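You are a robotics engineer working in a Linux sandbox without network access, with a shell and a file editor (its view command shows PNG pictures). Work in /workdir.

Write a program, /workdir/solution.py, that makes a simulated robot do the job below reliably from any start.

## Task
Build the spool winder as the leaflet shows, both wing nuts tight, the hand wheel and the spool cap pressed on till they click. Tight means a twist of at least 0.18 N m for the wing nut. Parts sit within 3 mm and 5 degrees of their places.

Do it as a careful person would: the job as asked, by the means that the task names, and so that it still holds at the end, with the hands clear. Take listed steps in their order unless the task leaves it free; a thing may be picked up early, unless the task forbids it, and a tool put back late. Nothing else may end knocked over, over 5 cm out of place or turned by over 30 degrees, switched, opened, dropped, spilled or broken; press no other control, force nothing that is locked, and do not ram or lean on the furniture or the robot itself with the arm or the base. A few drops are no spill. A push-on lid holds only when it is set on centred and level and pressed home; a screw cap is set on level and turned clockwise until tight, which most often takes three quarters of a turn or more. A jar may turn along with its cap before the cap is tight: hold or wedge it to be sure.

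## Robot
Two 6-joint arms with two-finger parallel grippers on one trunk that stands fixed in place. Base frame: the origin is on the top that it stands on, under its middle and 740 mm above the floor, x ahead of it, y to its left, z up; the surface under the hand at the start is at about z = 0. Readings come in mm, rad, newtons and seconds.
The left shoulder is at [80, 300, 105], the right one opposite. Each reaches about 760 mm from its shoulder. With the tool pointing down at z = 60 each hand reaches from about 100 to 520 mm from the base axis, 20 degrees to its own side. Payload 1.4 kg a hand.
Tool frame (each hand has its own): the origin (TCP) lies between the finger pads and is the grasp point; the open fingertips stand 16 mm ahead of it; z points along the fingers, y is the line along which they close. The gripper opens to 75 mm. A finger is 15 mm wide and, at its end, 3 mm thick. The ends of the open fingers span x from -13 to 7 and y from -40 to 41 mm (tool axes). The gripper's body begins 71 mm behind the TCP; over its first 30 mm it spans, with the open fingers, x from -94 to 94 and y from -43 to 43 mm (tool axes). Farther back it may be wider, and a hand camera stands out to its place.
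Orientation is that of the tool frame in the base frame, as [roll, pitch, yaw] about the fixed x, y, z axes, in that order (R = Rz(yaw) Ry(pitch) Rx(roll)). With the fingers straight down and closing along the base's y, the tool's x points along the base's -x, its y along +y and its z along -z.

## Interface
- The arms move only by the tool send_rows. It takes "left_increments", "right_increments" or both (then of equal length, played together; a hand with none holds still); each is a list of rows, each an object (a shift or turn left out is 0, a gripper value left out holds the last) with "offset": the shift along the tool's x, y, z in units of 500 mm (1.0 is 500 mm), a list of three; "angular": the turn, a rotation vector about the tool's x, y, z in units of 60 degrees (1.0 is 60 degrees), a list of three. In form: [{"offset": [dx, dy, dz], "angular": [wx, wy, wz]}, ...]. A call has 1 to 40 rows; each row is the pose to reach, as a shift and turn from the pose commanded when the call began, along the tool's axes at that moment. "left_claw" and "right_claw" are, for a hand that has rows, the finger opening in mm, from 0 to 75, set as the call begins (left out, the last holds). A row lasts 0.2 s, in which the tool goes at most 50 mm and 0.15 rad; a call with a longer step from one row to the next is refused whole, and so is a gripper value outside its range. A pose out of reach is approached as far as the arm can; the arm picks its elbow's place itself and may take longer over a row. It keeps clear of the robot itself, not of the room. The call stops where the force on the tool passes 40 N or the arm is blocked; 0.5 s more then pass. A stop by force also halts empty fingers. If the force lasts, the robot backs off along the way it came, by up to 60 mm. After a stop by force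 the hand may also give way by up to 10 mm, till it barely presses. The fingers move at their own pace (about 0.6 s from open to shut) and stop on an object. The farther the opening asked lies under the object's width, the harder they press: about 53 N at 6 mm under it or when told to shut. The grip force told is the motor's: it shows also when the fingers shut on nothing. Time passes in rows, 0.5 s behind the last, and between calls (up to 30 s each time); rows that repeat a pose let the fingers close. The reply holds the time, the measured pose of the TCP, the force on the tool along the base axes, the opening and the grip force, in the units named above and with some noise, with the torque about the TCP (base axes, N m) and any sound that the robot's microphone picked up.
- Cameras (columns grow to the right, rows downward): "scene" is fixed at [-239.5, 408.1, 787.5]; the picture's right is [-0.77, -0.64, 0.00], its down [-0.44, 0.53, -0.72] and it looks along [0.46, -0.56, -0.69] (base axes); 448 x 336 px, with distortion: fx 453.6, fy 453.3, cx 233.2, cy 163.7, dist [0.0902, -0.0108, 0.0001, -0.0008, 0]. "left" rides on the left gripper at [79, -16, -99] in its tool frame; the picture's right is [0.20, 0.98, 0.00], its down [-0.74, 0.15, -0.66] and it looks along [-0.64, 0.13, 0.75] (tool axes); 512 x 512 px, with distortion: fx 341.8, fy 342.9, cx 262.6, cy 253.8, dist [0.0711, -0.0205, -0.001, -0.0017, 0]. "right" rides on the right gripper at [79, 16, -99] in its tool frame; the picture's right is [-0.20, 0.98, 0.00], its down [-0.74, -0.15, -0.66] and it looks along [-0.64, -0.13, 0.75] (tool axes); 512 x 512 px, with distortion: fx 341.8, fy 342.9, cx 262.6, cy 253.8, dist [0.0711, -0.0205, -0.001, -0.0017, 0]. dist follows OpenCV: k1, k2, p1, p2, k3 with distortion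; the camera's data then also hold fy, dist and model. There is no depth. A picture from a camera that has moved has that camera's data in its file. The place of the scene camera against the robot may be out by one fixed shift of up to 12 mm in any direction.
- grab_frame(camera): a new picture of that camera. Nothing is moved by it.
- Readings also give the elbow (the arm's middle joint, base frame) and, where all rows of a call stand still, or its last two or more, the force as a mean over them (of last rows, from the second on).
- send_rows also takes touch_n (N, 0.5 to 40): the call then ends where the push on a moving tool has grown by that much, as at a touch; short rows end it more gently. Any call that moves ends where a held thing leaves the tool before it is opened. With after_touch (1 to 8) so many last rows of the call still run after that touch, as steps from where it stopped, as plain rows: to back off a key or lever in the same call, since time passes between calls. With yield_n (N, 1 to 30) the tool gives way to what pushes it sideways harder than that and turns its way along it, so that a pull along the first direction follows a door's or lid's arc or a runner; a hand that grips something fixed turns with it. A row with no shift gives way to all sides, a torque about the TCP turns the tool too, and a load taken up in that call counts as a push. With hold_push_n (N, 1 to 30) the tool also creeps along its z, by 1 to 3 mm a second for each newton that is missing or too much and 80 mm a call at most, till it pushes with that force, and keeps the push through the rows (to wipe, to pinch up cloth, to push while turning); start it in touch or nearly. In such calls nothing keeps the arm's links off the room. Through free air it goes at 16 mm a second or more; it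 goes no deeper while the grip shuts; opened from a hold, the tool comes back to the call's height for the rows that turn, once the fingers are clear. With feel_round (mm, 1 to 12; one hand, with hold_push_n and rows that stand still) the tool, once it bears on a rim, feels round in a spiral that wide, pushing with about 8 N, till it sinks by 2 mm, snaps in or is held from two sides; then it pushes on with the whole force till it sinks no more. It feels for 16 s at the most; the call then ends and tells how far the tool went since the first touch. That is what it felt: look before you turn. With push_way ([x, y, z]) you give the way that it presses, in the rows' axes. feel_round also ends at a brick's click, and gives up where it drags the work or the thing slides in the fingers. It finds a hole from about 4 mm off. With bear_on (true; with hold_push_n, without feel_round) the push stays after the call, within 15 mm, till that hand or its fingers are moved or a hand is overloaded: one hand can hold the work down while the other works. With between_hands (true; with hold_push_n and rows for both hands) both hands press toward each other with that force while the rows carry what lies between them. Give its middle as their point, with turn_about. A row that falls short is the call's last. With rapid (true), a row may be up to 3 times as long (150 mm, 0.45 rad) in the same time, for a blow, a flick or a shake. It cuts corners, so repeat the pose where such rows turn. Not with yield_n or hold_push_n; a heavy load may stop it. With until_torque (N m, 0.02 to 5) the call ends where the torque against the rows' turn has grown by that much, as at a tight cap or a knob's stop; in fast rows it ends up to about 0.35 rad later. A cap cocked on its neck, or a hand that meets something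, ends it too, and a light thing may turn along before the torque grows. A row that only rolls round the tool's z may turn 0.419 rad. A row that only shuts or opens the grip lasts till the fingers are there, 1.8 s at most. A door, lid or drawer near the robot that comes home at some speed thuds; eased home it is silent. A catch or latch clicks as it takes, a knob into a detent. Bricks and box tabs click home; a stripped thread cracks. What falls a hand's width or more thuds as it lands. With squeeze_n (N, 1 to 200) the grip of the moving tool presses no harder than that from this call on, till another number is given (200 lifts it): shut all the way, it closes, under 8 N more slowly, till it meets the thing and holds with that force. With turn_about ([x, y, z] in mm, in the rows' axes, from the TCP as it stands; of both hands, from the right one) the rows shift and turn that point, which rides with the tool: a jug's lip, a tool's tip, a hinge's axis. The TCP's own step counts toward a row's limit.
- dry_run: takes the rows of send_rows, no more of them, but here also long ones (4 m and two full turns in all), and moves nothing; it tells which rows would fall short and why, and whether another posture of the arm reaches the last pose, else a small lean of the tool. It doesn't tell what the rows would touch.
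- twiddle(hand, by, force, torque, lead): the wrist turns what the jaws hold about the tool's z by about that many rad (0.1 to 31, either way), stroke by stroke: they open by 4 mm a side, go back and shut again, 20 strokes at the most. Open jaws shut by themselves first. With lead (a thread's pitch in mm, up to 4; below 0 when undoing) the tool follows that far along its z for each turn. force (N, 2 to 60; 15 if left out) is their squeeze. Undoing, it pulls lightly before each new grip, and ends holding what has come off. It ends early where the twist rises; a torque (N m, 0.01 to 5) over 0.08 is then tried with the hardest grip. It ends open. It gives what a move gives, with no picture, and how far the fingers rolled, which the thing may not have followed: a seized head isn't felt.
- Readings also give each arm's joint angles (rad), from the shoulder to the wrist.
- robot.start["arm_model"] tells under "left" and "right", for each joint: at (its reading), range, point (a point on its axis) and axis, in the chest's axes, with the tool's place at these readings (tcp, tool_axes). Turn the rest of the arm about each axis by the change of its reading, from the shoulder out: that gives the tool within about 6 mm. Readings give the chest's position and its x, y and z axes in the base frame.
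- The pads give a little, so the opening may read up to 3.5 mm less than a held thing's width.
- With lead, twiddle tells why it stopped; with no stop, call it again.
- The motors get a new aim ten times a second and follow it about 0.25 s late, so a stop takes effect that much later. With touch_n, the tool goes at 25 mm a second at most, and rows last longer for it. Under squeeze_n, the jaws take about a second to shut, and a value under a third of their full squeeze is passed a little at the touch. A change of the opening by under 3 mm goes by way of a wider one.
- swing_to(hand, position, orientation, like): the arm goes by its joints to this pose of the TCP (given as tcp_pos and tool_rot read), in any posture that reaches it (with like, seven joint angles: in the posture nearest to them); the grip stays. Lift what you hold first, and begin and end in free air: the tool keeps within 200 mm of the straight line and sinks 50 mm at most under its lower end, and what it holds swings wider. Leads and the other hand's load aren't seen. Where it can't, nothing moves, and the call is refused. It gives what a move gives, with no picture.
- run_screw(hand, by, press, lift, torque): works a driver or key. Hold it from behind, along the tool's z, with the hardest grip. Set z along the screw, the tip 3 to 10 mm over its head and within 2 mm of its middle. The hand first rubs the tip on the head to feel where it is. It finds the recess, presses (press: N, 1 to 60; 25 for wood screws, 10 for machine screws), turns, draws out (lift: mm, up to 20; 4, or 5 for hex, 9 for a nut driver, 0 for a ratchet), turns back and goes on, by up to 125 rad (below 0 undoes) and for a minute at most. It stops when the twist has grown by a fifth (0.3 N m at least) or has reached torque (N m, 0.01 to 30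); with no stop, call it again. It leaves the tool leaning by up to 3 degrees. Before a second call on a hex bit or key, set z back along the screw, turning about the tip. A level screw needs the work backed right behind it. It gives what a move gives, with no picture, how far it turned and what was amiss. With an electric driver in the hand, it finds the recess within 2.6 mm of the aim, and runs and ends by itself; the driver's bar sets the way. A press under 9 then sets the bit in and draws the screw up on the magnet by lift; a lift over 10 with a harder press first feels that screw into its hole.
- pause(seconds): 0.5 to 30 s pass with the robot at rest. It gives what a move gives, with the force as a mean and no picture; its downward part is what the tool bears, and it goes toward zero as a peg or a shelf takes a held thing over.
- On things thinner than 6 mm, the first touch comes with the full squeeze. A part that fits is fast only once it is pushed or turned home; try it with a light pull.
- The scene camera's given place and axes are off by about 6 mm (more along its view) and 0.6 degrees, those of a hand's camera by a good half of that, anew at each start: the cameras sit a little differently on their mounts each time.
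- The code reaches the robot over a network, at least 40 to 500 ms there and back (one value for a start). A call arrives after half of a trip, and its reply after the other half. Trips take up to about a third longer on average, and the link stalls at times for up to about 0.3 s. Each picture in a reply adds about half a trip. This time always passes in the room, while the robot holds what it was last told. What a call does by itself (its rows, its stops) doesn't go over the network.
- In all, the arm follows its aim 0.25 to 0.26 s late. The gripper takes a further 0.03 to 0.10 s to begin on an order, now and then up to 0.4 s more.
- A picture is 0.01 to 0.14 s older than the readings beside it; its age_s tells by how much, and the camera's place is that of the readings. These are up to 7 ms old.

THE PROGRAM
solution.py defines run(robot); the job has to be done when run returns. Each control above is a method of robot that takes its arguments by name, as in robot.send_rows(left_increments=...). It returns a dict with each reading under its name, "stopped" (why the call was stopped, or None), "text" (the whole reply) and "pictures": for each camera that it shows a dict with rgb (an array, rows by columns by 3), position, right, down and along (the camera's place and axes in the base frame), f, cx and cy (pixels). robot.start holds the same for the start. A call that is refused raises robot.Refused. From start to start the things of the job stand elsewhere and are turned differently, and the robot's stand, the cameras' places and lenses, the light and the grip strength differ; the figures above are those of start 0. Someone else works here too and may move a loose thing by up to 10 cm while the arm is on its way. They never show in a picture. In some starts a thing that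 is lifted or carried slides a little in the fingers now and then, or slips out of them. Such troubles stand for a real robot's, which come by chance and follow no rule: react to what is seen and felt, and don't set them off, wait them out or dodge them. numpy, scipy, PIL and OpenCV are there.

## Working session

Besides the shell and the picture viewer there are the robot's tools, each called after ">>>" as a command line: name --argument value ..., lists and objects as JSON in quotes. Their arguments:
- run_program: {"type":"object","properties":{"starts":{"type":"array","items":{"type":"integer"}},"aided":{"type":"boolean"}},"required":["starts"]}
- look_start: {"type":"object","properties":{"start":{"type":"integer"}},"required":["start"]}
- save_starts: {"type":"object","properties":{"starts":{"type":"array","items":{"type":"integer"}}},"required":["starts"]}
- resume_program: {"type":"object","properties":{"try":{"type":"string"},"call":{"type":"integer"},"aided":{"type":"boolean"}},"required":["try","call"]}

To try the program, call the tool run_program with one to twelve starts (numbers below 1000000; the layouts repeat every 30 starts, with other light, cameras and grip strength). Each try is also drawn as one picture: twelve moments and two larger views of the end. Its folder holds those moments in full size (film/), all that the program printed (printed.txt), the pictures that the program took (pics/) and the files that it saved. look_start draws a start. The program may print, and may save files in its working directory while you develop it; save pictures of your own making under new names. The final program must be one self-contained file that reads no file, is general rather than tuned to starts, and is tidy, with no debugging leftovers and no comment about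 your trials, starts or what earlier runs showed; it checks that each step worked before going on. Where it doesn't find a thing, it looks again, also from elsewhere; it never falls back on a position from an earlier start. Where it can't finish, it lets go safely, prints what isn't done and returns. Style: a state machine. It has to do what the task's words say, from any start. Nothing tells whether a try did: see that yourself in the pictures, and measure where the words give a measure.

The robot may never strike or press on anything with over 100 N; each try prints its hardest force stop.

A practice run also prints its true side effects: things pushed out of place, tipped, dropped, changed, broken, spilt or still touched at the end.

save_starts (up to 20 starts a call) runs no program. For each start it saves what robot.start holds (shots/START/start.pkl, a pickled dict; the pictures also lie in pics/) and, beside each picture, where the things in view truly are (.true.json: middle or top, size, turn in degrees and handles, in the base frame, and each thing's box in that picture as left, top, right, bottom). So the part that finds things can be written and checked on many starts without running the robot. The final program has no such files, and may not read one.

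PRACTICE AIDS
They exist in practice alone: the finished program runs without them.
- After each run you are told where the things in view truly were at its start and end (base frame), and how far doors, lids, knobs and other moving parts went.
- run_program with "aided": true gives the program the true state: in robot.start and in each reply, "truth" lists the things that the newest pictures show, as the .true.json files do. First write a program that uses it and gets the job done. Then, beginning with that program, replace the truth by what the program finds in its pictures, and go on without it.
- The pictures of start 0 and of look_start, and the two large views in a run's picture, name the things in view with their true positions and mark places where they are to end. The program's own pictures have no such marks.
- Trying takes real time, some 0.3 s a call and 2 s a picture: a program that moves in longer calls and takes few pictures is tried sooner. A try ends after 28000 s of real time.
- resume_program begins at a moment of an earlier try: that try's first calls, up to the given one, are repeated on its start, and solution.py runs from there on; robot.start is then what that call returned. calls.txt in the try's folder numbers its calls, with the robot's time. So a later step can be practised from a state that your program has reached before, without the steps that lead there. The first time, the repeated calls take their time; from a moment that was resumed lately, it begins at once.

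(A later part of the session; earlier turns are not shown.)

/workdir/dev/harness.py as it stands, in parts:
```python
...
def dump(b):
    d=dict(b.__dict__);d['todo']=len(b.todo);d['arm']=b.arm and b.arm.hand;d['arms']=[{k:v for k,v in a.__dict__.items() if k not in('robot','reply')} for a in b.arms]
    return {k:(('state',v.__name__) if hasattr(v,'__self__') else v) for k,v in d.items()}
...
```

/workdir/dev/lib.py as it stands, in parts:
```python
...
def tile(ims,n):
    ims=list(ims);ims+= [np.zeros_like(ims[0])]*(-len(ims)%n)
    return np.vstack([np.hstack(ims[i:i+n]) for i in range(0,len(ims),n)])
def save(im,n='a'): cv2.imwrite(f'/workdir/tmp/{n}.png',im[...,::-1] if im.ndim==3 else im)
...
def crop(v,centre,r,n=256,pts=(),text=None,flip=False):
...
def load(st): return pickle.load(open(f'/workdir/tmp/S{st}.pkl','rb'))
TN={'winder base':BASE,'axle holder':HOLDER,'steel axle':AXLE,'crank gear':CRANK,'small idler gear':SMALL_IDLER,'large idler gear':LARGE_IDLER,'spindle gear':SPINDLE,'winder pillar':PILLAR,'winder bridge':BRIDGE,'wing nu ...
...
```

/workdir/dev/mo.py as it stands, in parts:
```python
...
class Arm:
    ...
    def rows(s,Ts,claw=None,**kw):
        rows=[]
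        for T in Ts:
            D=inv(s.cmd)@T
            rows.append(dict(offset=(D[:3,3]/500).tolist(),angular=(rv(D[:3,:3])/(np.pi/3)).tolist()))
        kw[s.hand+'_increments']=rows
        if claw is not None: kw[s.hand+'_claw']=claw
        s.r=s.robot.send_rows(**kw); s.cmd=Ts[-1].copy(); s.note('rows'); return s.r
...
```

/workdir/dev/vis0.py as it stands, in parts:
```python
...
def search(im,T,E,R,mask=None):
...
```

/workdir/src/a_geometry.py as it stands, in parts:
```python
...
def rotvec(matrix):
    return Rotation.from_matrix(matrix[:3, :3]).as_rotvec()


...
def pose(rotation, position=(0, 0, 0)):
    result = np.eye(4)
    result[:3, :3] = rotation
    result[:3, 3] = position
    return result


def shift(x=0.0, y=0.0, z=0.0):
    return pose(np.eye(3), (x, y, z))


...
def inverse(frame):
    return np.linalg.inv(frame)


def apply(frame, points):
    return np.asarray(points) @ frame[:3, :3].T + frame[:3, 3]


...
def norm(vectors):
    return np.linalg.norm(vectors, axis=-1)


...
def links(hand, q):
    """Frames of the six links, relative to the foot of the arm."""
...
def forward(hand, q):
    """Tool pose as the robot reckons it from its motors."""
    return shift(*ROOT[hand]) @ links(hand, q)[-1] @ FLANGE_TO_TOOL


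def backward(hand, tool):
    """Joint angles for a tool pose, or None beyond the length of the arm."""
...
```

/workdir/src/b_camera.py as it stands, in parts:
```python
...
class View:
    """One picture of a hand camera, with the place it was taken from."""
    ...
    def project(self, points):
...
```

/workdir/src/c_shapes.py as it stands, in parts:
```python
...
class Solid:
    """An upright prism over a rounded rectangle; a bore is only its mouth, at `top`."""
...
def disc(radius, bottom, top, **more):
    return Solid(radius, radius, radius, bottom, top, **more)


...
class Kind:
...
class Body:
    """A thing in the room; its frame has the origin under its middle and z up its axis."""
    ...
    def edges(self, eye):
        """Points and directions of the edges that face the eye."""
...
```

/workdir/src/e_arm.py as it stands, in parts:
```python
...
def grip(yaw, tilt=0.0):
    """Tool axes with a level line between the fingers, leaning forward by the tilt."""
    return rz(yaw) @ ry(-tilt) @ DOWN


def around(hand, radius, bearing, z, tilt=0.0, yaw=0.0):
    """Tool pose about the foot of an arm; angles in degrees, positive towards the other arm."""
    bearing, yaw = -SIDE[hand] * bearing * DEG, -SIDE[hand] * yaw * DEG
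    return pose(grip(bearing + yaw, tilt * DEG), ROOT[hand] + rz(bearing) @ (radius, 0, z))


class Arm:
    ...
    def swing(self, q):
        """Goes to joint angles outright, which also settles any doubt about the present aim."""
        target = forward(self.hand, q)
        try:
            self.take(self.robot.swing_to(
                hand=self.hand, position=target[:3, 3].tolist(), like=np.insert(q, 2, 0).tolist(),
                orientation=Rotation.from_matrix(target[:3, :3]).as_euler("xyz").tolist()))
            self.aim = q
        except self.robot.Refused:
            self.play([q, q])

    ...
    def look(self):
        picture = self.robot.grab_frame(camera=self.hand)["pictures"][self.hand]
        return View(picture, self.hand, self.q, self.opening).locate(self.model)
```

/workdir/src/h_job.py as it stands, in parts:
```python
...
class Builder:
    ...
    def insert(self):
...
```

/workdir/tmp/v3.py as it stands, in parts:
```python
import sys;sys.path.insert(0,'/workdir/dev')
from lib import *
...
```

View /workdir/tmp/a.png

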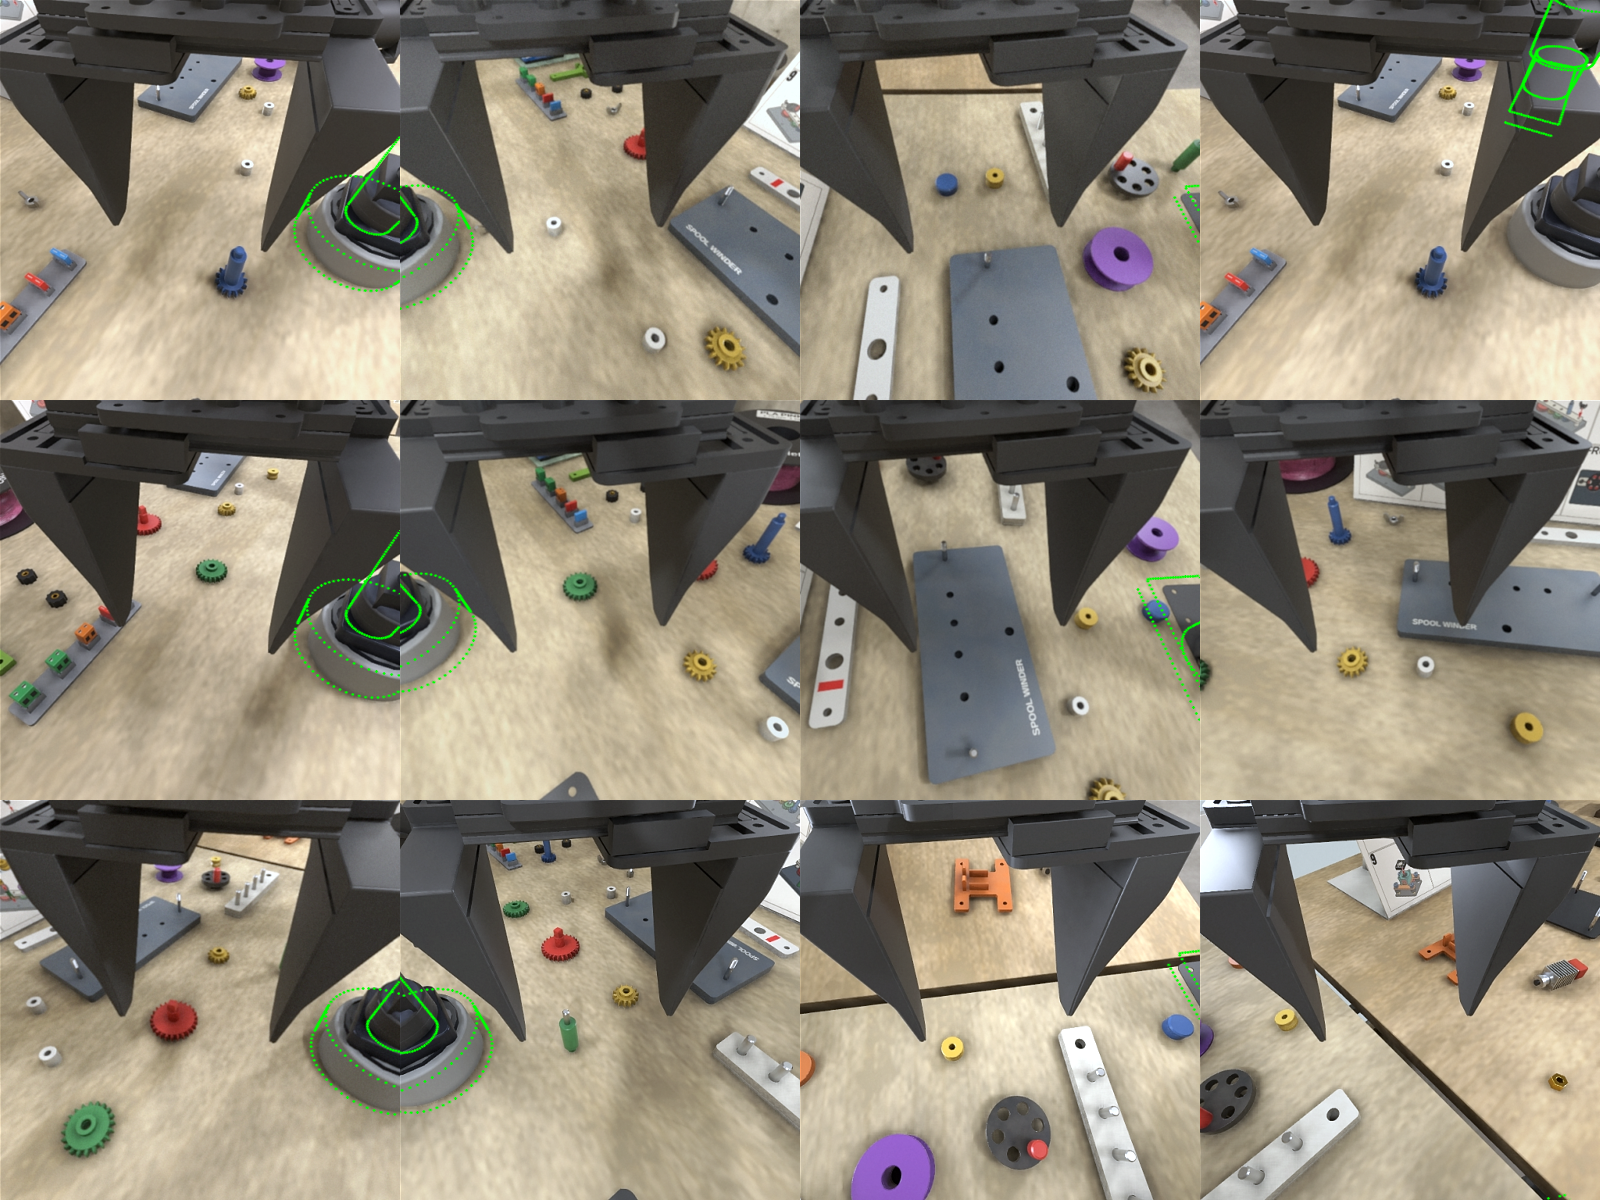

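```bash
cd /workdir && cat > tmp/v4.py <<'E'
import sys;sys.path.insert(0,'/workdir/dev')
from lib import *
ims=[]
mast=Body(Kind('m','',(disc(50,0,35),disc(33,35,75),disc(18,75,400))),np.eye(4))
foot=Body(Kind('f','',(disc(36,20,70),disc(45,70,140),Solid(36,100,0,0,20))),shift(*ROOT['right']))
for st in (6,10,9):
    p=pickle.load(open(f'shots/{st}/start.pkl','rb'))['pictures']['scene'];v=View(p,'left',None,75);v.camera=pose(np.array([p['right'],p['down'],p['along']]).T,p['position']);v.gain=np.float32([1.5/255]*3)
    ims.append(crop(v,foot.place+(0,0,60),60,520,[v.project(foot.edges(v.eye)[0])[::2]]));ims.append(crop(v,mast.place+(0,0,100),100,520,[v.project(mast.edges(v.eye)[0])[::2]]) if st==6 else crop(v,foot.place+(0,0,60),60,520))
save(tile(ims,3))
for st in range(12):
    V,M,T=load(st);o=[]
    for t in T:
        if t['name'] in TN:
            c=np.array(t['centre'][:2]);r=[norm(c-ROOT[h][:2]) for h in SIDE]
            if min(r)<150 or min(r)>480 or norm(c)<160: o.append((t['name'],c.tolist(),int(min(r))))
    print(st,o)
E
python tmp/v4.py
```

```text
0 [('empty sample spool', [170.0, -282.0], 111)]
1 [('spool cap', [181.0, -286.0], 121), ('guide roller', [150.0, -222.0], 119)]
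2 [('large idler gear', [161.0, -235.0], 120), ('spool collar', [478.0, -542.0], 482)]
3 [('spindle gear', [101.0, 106.0], 198), ('winder pillar', [163.0, -193.0], 148), ('winder pillar', [144.0, -46.0], 267), ('spool collar', [503.0, -520.0], 494), ('empty sample spool', [206.0, -320.0], 147), ('wing nut', [83.0, -7.0], 293), ('hand wheel', [152.0, -418.0], 149), ('guide post', [82.0, -437.0], 138)]
4 [('crank gear', [136.0, -26.0], 284), ('large idler gear', [151.0, -230.0], 114), ('spool cap', [623.0, -521.0], 604)]
5 [('winder bridge', [470.0, -50.0], 480), ('spool collar', [169.0, -248.0], 120)]
6 [('spool collar', [475.0, -610.0], 518), ('guide post', [373.0, -672.0], 486), ('spool cap', [122.0, -361.0], 86)]
7 [('crank gear', [100.0, 17.0], 285)]
8 [('crank gear', [110.0, 39.0], 265), ('winder bridge', [457.0, -29.0], 480), ('hand wheel', [179.0, -212.0], 148), ('spool cap', [552.0, -288.0], 492)]
9 [('winder pillar', [140.0, -65.0], 248), ('spool collar', [515.0, -455.0], 480), ('empty sample spool', [169.0, -209.0], 141), ('steel axle', [153.0, -319.0], 94), ('steel axle', [173.0, -344.0], 121), ('steel axle', [192.0, -369.0], 148)]
10 [('winder bridge', [453.0, -20.0], 482), ('guide post', [122.0, -77.0], 231), ('spool cap', [137.0, -319.0], 79)]
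11 [('guide post', [62.0, -427.0], 127), ('hand wheel', [189.0, -357.0], 141)]
```

View /workdir/tmp/a.png

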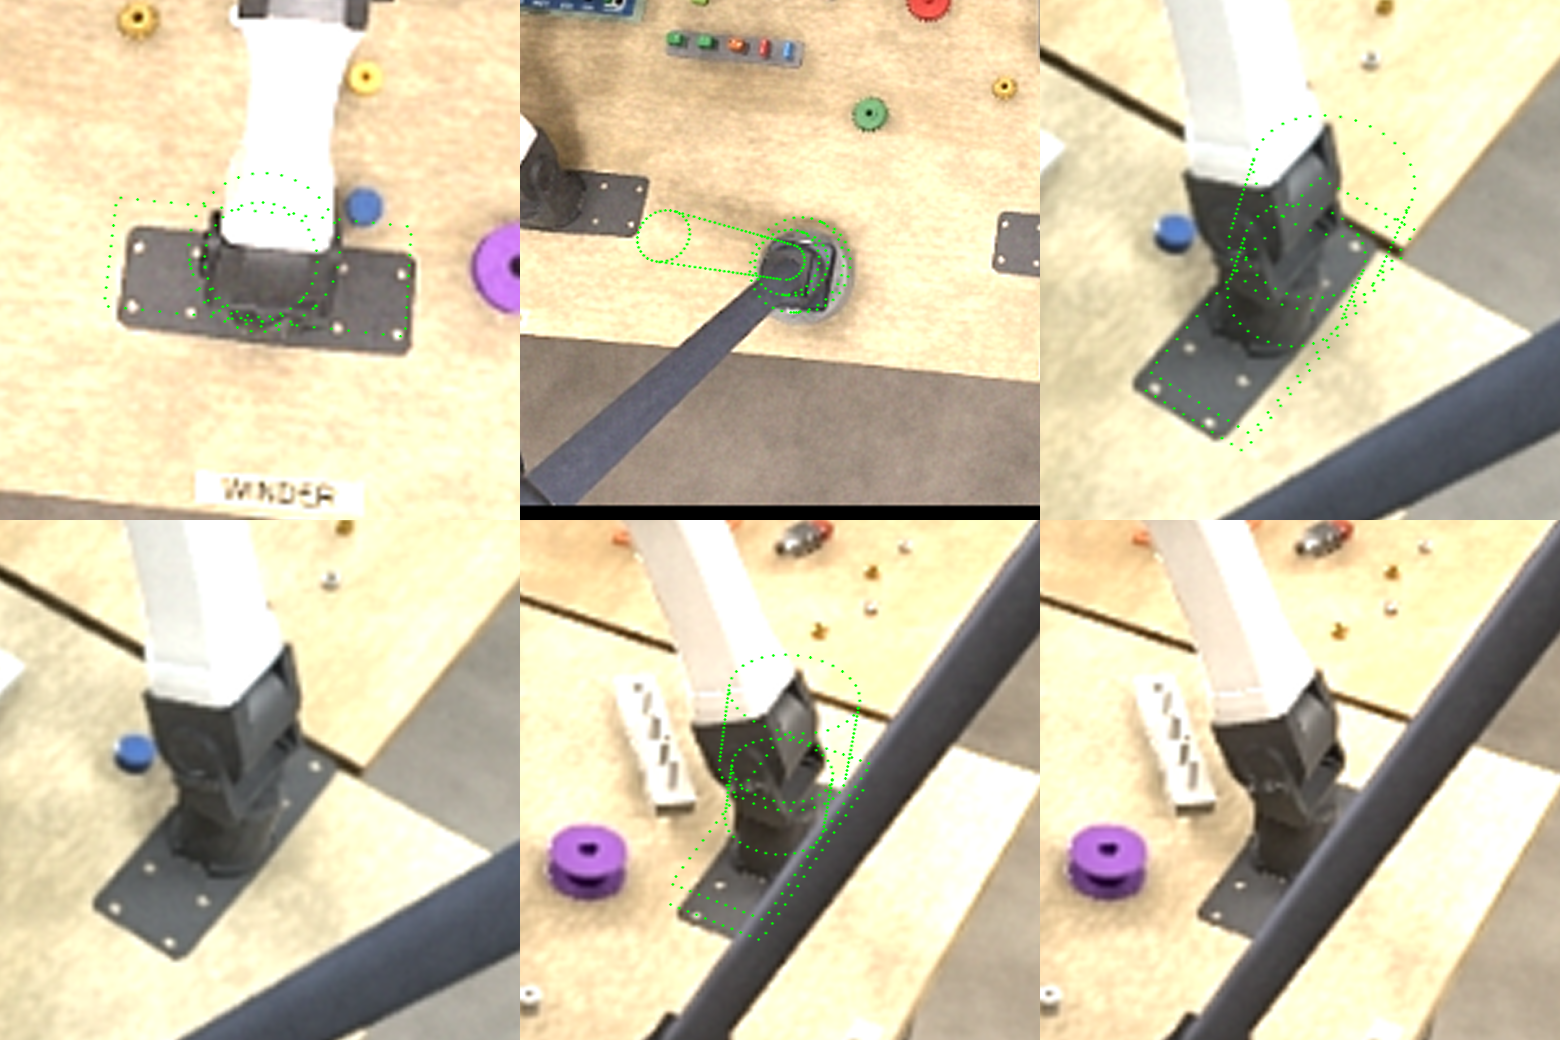

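```bash
cd /workdir && cat > solution.py <<'E'
import sys; sys.path.insert(0,'/workdir/dev')
from lib import *
def run(robot):
    a=Arm(robot,'right');a.swing(backward('right',around('right',230,0,80)));T0=forward('right',a.aim);out=[];t0=time.time()
    for roll,tilt,yaw in product((0,15,28),(0,-20,-38,20),(0,30,60,90,-30,-60,-90,-115,115)):
        if roll and abs(yaw)<50 or time.time()-t0>240: continue
        R=grip(yaw*DEG,tilt*DEG);s=np.sign(R[0,1]);R=R@rx(roll*DEG*s)
        if (R[:,2][0]>(grip(yaw*DEG,tilt*DEG))[0,2]+1e-6): R=grip(yaw*DEG,tilt*DEG)@rx(-roll*DEG*s)
        rs=[200,180,160]+list(range(150,39,-5));P=[pose(R,ROOT['right']+(r,0,7))@shift(z=-16) for r in rs]
        S=[inverse(T0)@p for p in P]
        try: r=robot.dry_run(right_increments=[{"offset":(s[:3,3]/500).tolist(),"angular":(rotvec(s)/(60*DEG)).tolist()} for s in S]);out.append((roll,tilt,yaw,rs,P,r['text']))
        except robot.Refused as e: out.append((roll,tilt,yaw,rs,P,str(e)))
    pickle.dump(out,open('dry.pkl','wb'));print(len(out),time.time()-t0)
E
```

```text
(no output)
```

>>> run_program --starts '[10]' --aided true

```text
start 10: the program ran to its end; ended at 17 s after 85 calls; force stops 0; side effects: none; picture: runs/016_start10/film.png
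truly, at the start (base frame, mm): winder base middle [345.0, -13.0, 23.0], turned 87.0 degrees; steel axle middle [251.0, -248.0, 21.0], turned -90.0 degrees; crank gear middle [196.0, 72.0, 18.0], turned -72.0 degrees; small idler gear middle [212.0, -57.0, 8.0], turned -159.0 degrees; large idler gear middle [188.0, 205.0, 8.0], turned 26.0 degrees; spindle gear middle [330.0, 348.0, 33.0], turned -101.0 degrees; winder pillar middle [272.0, 180.0, 8.0], turned -76.0 degrees; winder pillar middle [344.0, 146.0, 8.0], turned -3.0 degrees; winder bridge middle [453.0, -20.0, 4.0], turned 81.0 degrees; spool collar middle [534.0, -335.0, 4.0], turned 116.0 degrees; empty sample spool middle [435.0, -231.0, 13.0], turned -98.0 degrees; guide post middle [122.0, -77.0, 32.0], turned 98.0 degrees; guide roller middle [381.0, -330.0, 7.0], turned -26.0 degrees; wing nut middle [414.0, 260.0, 8.0], turned -54.0 degrees; wing nut middle [421.0, 185.0, 8.0], turned 38.0 degrees; hand wheel middle [331.0, -246.0, 21.0], turned 125.0 degrees
truly, at the end (base frame, mm): winder base middle [345.0, -13.0, 23.0], turned 87.0 degrees; steel axle middle [251.0, -184.0, 21.0], turned -90.0 degrees; steel axle middle [251.0, -216.0, 21.0], turned -90.0 degrees; steel axle middle [251.0, -248.0, 21.0], turned -90.0 degrees; steel axle middle [251.0, -280.0, 21.0], turned -90.0 degrees; crank gear middle [196.0, 72.0, 18.0], turned -72.0 degrees; small idler gear middle [212.0, -57.0, 8.0], turned -159.0 degrees; large idler gear middle [188.0, 205.0, 8.0], turned 26.0 degrees; spindle gear middle [330.0, 348.0, 33.0], turned -101.0 degrees; winder pillar middle [272.0, 180.0, 8.0], turned -76.0 degrees; winder pillar middle [344.0, 146.0, 8.0], turned -3.0 degrees; winder bridge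 middle [453.0, -20.0, 4.0], turned 81.0 degrees; spool collar middle [534.0, -335.0, 4.0], turned 116.0 degrees; empty sample spool middle [435.0, -231.0, 13.0], turned -98.0 degrees; guide post middle [122.0, -77.0, 32.0], turned 98.0 degrees; guide roller middle [381.0, -330.0, 7.0], turned -26.0 degrees
84 37.587397813797
```

```bash
cd /workdir && python - <<'E'
import pickle
D=pickle.load(open('runs/016_start10/dry.pkl','rb'))
for d in D[:4]+D[20:22]: print(d[:3],d[5][:500])
E
```

```text
(0, 0, 0) right hand would fall short: row 4, 5, 6, 7, 8, 9, 10, 11, 12, 13, 14, 15, 16, 17, 18, 19, 20, 21, 22, 23, 24, 25, 26 (row 4: the arm would meet the robot's body; short by 13.0 mm and 0.0 rad; no clear posture reaches the last pose from here)
(0, 0, 30) right hand would fall short: row 4, 5, 6, 7, 8, 9, 10, 11, 12, 13, 14, 15, 16, 17, 18, 19, 20, 21, 22, 23, 24, 25, 26 (row 4: the arm would meet the robot's body; short by 5.0 mm and 0.0 rad; no clear posture reaches the last pose from here)
(0, 0, 60) right hand would fall short: row 11, 12, 13, 14, 15, 16, 17, 18, 19, 20, 21, 22, 23, 24, 25, 26 (row 11: the arm would meet the robot's body; short by 5.0 mm and 0.0 rad; no clear posture reaches the last pose from here)
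(0, 0, 90) right hand would fall short: row 9, 10, 11, 12, 13, 14, 15, 16, 17, 18, 19, 20, 21, 22, 23, 24, 25, 26 (row 9: the arm would meet the robot's body; short by 4.0 mm and 0.0 rad; no clear posture reaches the last pose from here)
(0, -38, 60) right hand would fall short: row 16, 17, 18, 19, 20, 21, 22, 23, 24, 25, 26 (row 16: the arm would meet the robot's body; short by 7.0 mm and 0.0 rad; no clear posture reaches the last pose from here)
(0, -38, 90) right hand would fall short: row 13, 14, 15, 16, 17, 18, 19, 20, 21, 22, 23, 24, 25, 26 (row 13: the arm would meet the robot's body; short by 4.0 mm and 0.0 rad; no clear posture reaches the last pose from here)
```

```bash
cd /workdir && cat > tmp/j1.py <<'E'
import sys,re;sys.path.insert(0,'/workdir/dev')
from lib import *
D=pickle.load(open('runs/016_start10/dry.pkl','rb'));rows={};L=[]
for roll,tilt,yaw,rs,P,t in D:
    m=re.search(r'\(row (\d+): ([^;]*)',t);i=int(m[1])-1
    rows.setdefault((roll,tilt),[]).append('%4d:%3d%s'%(yaw,rs[i-1] if i else 999,' ' if 'body' in m[2] else '*'))
    if i>2 and 'body' in m[2]: L.append((roll,tilt,yaw,shift(2.5)@P[i]))
for k,v in rows.items(): print(k,*v)
pickle.dump(L,open('tmp/lim.pkl','wb'))
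E
python tmp/j1.py
```

```text
(0, 0)    0:160    30:160    60:120    90:130   -30: 90   -60:120   -90:130  -115:145   115:145 
(0, -20)    0:115    30:120    60:100    90:120   -30: 75   -60: 80   -90:125  -115:150   115:150 
(0, -38)    0: 80    30: 85    60: 95    90:110   -30: 60   -60: 75   -90:105  -115:145   115:150 
(0, 20)    0:999    30:180    60:135    90:135   -30:120   -60:135   -90:130  -115:999*  115:999*
(15, 0)   60:105    90:110   -60:100   -90:110  -115:120   115:120 
(15, -20)   60: 75    90:105   -60: 75   -90:105  -115:125   115:130 
(15, -38)   60: 70    90: 85   -60: 60   -90: 80  -115:125   115:130 
(15, 20)   60:120    90:110   -60:120   -90:110  -115:200*  115:145*
(28, 0)   60: 90    90: 90   -60: 90   -90: 90  -115: 95   115:100 
(28, -20)   60: 70    90: 85   -60: 70   -90: 85  -115:100   115:100 
(28, -38)   60: 60    90: 75   -60: 60   -90: 75  -115:105   115:105 
(28, 20)   60:100    90: 90   -60:100   -90: 85  -115:100   115:100 
```

```bash
cd /workdir && cat > tmp/j2.py <<'E'
import sys,re;sys.path.insert(0,'/workdir/dev')
from lib import *
from scipy.optimize import least_squares
L=pickle.load(open('tmp/lim.pkl','rb'))
def seg(P,a,b):
    t=np.clip((P-a)@(b-a)/((b-a)@(b-a)),0,1);return norm(P-a-t[:,None]*(b-a))
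def res(p,show=False):
    o=[]
    for roll,tilt,yaw,T in L:
        F=links('right',backward('right',T))[:,:3,3]+ROOT['right']
        P=np.array([p[0:3],p[4:7],p[4:7]*(1,-1,1),p[7:10],p[7:10]*(1,-1,1),(0,40,16),(0,-40,16)]);R=np.array([p[3],0,0,0,0,0,0])
        W=apply(T,P);d=np.array([seg(W,F[1],F[2])-R-p[10],seg(W,ROOT['right'],ROOT['right']+(0,0,70))-R-p[11]])
        o.append(d.min())
        if show: print((roll,tilt,yaw),'%.0f'%d.min(),d.argmin(),end='; ')
    return np.r_[o,(p-p0)*.05]
p0=np.array([85,16,-102,22,-70,62,-70,6,67,-66,33,36.])
r=least_squares(res,p0,loss='soft_l1');print(r.x);res(r.x,1)
E
python tmp/j2.py
```

```text
[  85.89   21.02 -122.98   -8.37  -65.99   45.86  -63.1    -7.91   49.52  -68.81   66.47   42.45]
(0, 0, 0) -0 0; (0, 0, 30) 4 0; (0, 0, 60) -0 3; (0, 0, 90) -6 3; (0, 0, -30) 1 4; (0, 0, -60) -0 4; (0, 0, -90) -6 4; (0, 0, -115) 0 2; (0, 0, 115) 0 1; (0, -20, 0) 3 0; (0, -20, 30) -0 0; (0, -20, 60) 0 0; (0, -20, 90) -5 3; (0, -20, -30) -0 0; (0, -20, -60) -5 4; (0, -20, -90) -1 4; (0, -20, -115) 9 4; (0, -20, 115) 9 3; (0, -38, 0) 1 0; (0, -38, 30) -6 0; (0, -38, 60) -2 0; (0, -38, 90) 6 3; (0, -38, -30) -1 0; (0, -38, -60) 0 13; (0, -38, -90) 3 4; (0, -38, -115) 7 4; (0, -38, 115) 11 3; (0, 20, 60) -5 3; (0, 20, 90) 1 3; (0, 20, -30) -1 4; (0, 20, -60) -5 4; (0, 20, -90) -3 4; (15, 0, 60) 0 3; (15, 0, 90) -4 3; (15, 0, -60) -5 4; (15, 0, -90) -4 4; (15, 0, -115) -1 2; (15, 0, 115) -1 1; (15, -20, 60) -0 3; (15, -20, 90) 1 3; (15, -20, -60) -0 4; (15, -20, -90) 1 4; (15, -20, -115) 3 4; (15, -20, 115) 8 3; (15, -38, 60) 0 0; (15, -38, 90) 2 12; (15, -38, -60) -6 13; (15, -38, -90) -3 13; (15, -38, -115) 7 4; (15, -38, 115) 11 3; (15, 20, 60) -3 3; (15, 20, 90) -0 3; (15, 20, -60) -3 4; (15, 20, -90) -0 4; (28, 0, 60) 2 3; (28, 0, 90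) -2 3; (28, 0, -60) 2 4; (28, 0, -90) -2 4; (28, 0, -115) -0 2; (28, 0, 115) 3 1; (28, -20, 60) 4 12; (28, -20, 90) 3 3; (28, -20, -60) 4 13; (28, -20, -90) 3 4; (28, -20, -115) -0 4; (28, -20, 115) -0 3; (28, -38, 60) 0 12; (28, -38, 90) -4 12; (28, -38, -60) 0 13; (28, -38, -90) -4 13; (28, -38, -115) 10 4; (28, -38, 115) 10 3; (28, 20, 60) -3 3; (28, 20, 90) 2 3; (28, 20, -60) -3 4; (28, 20, -90) -3 4; (28, 20, -115) -0 2; (28, 20, 115) -0 1; 
```

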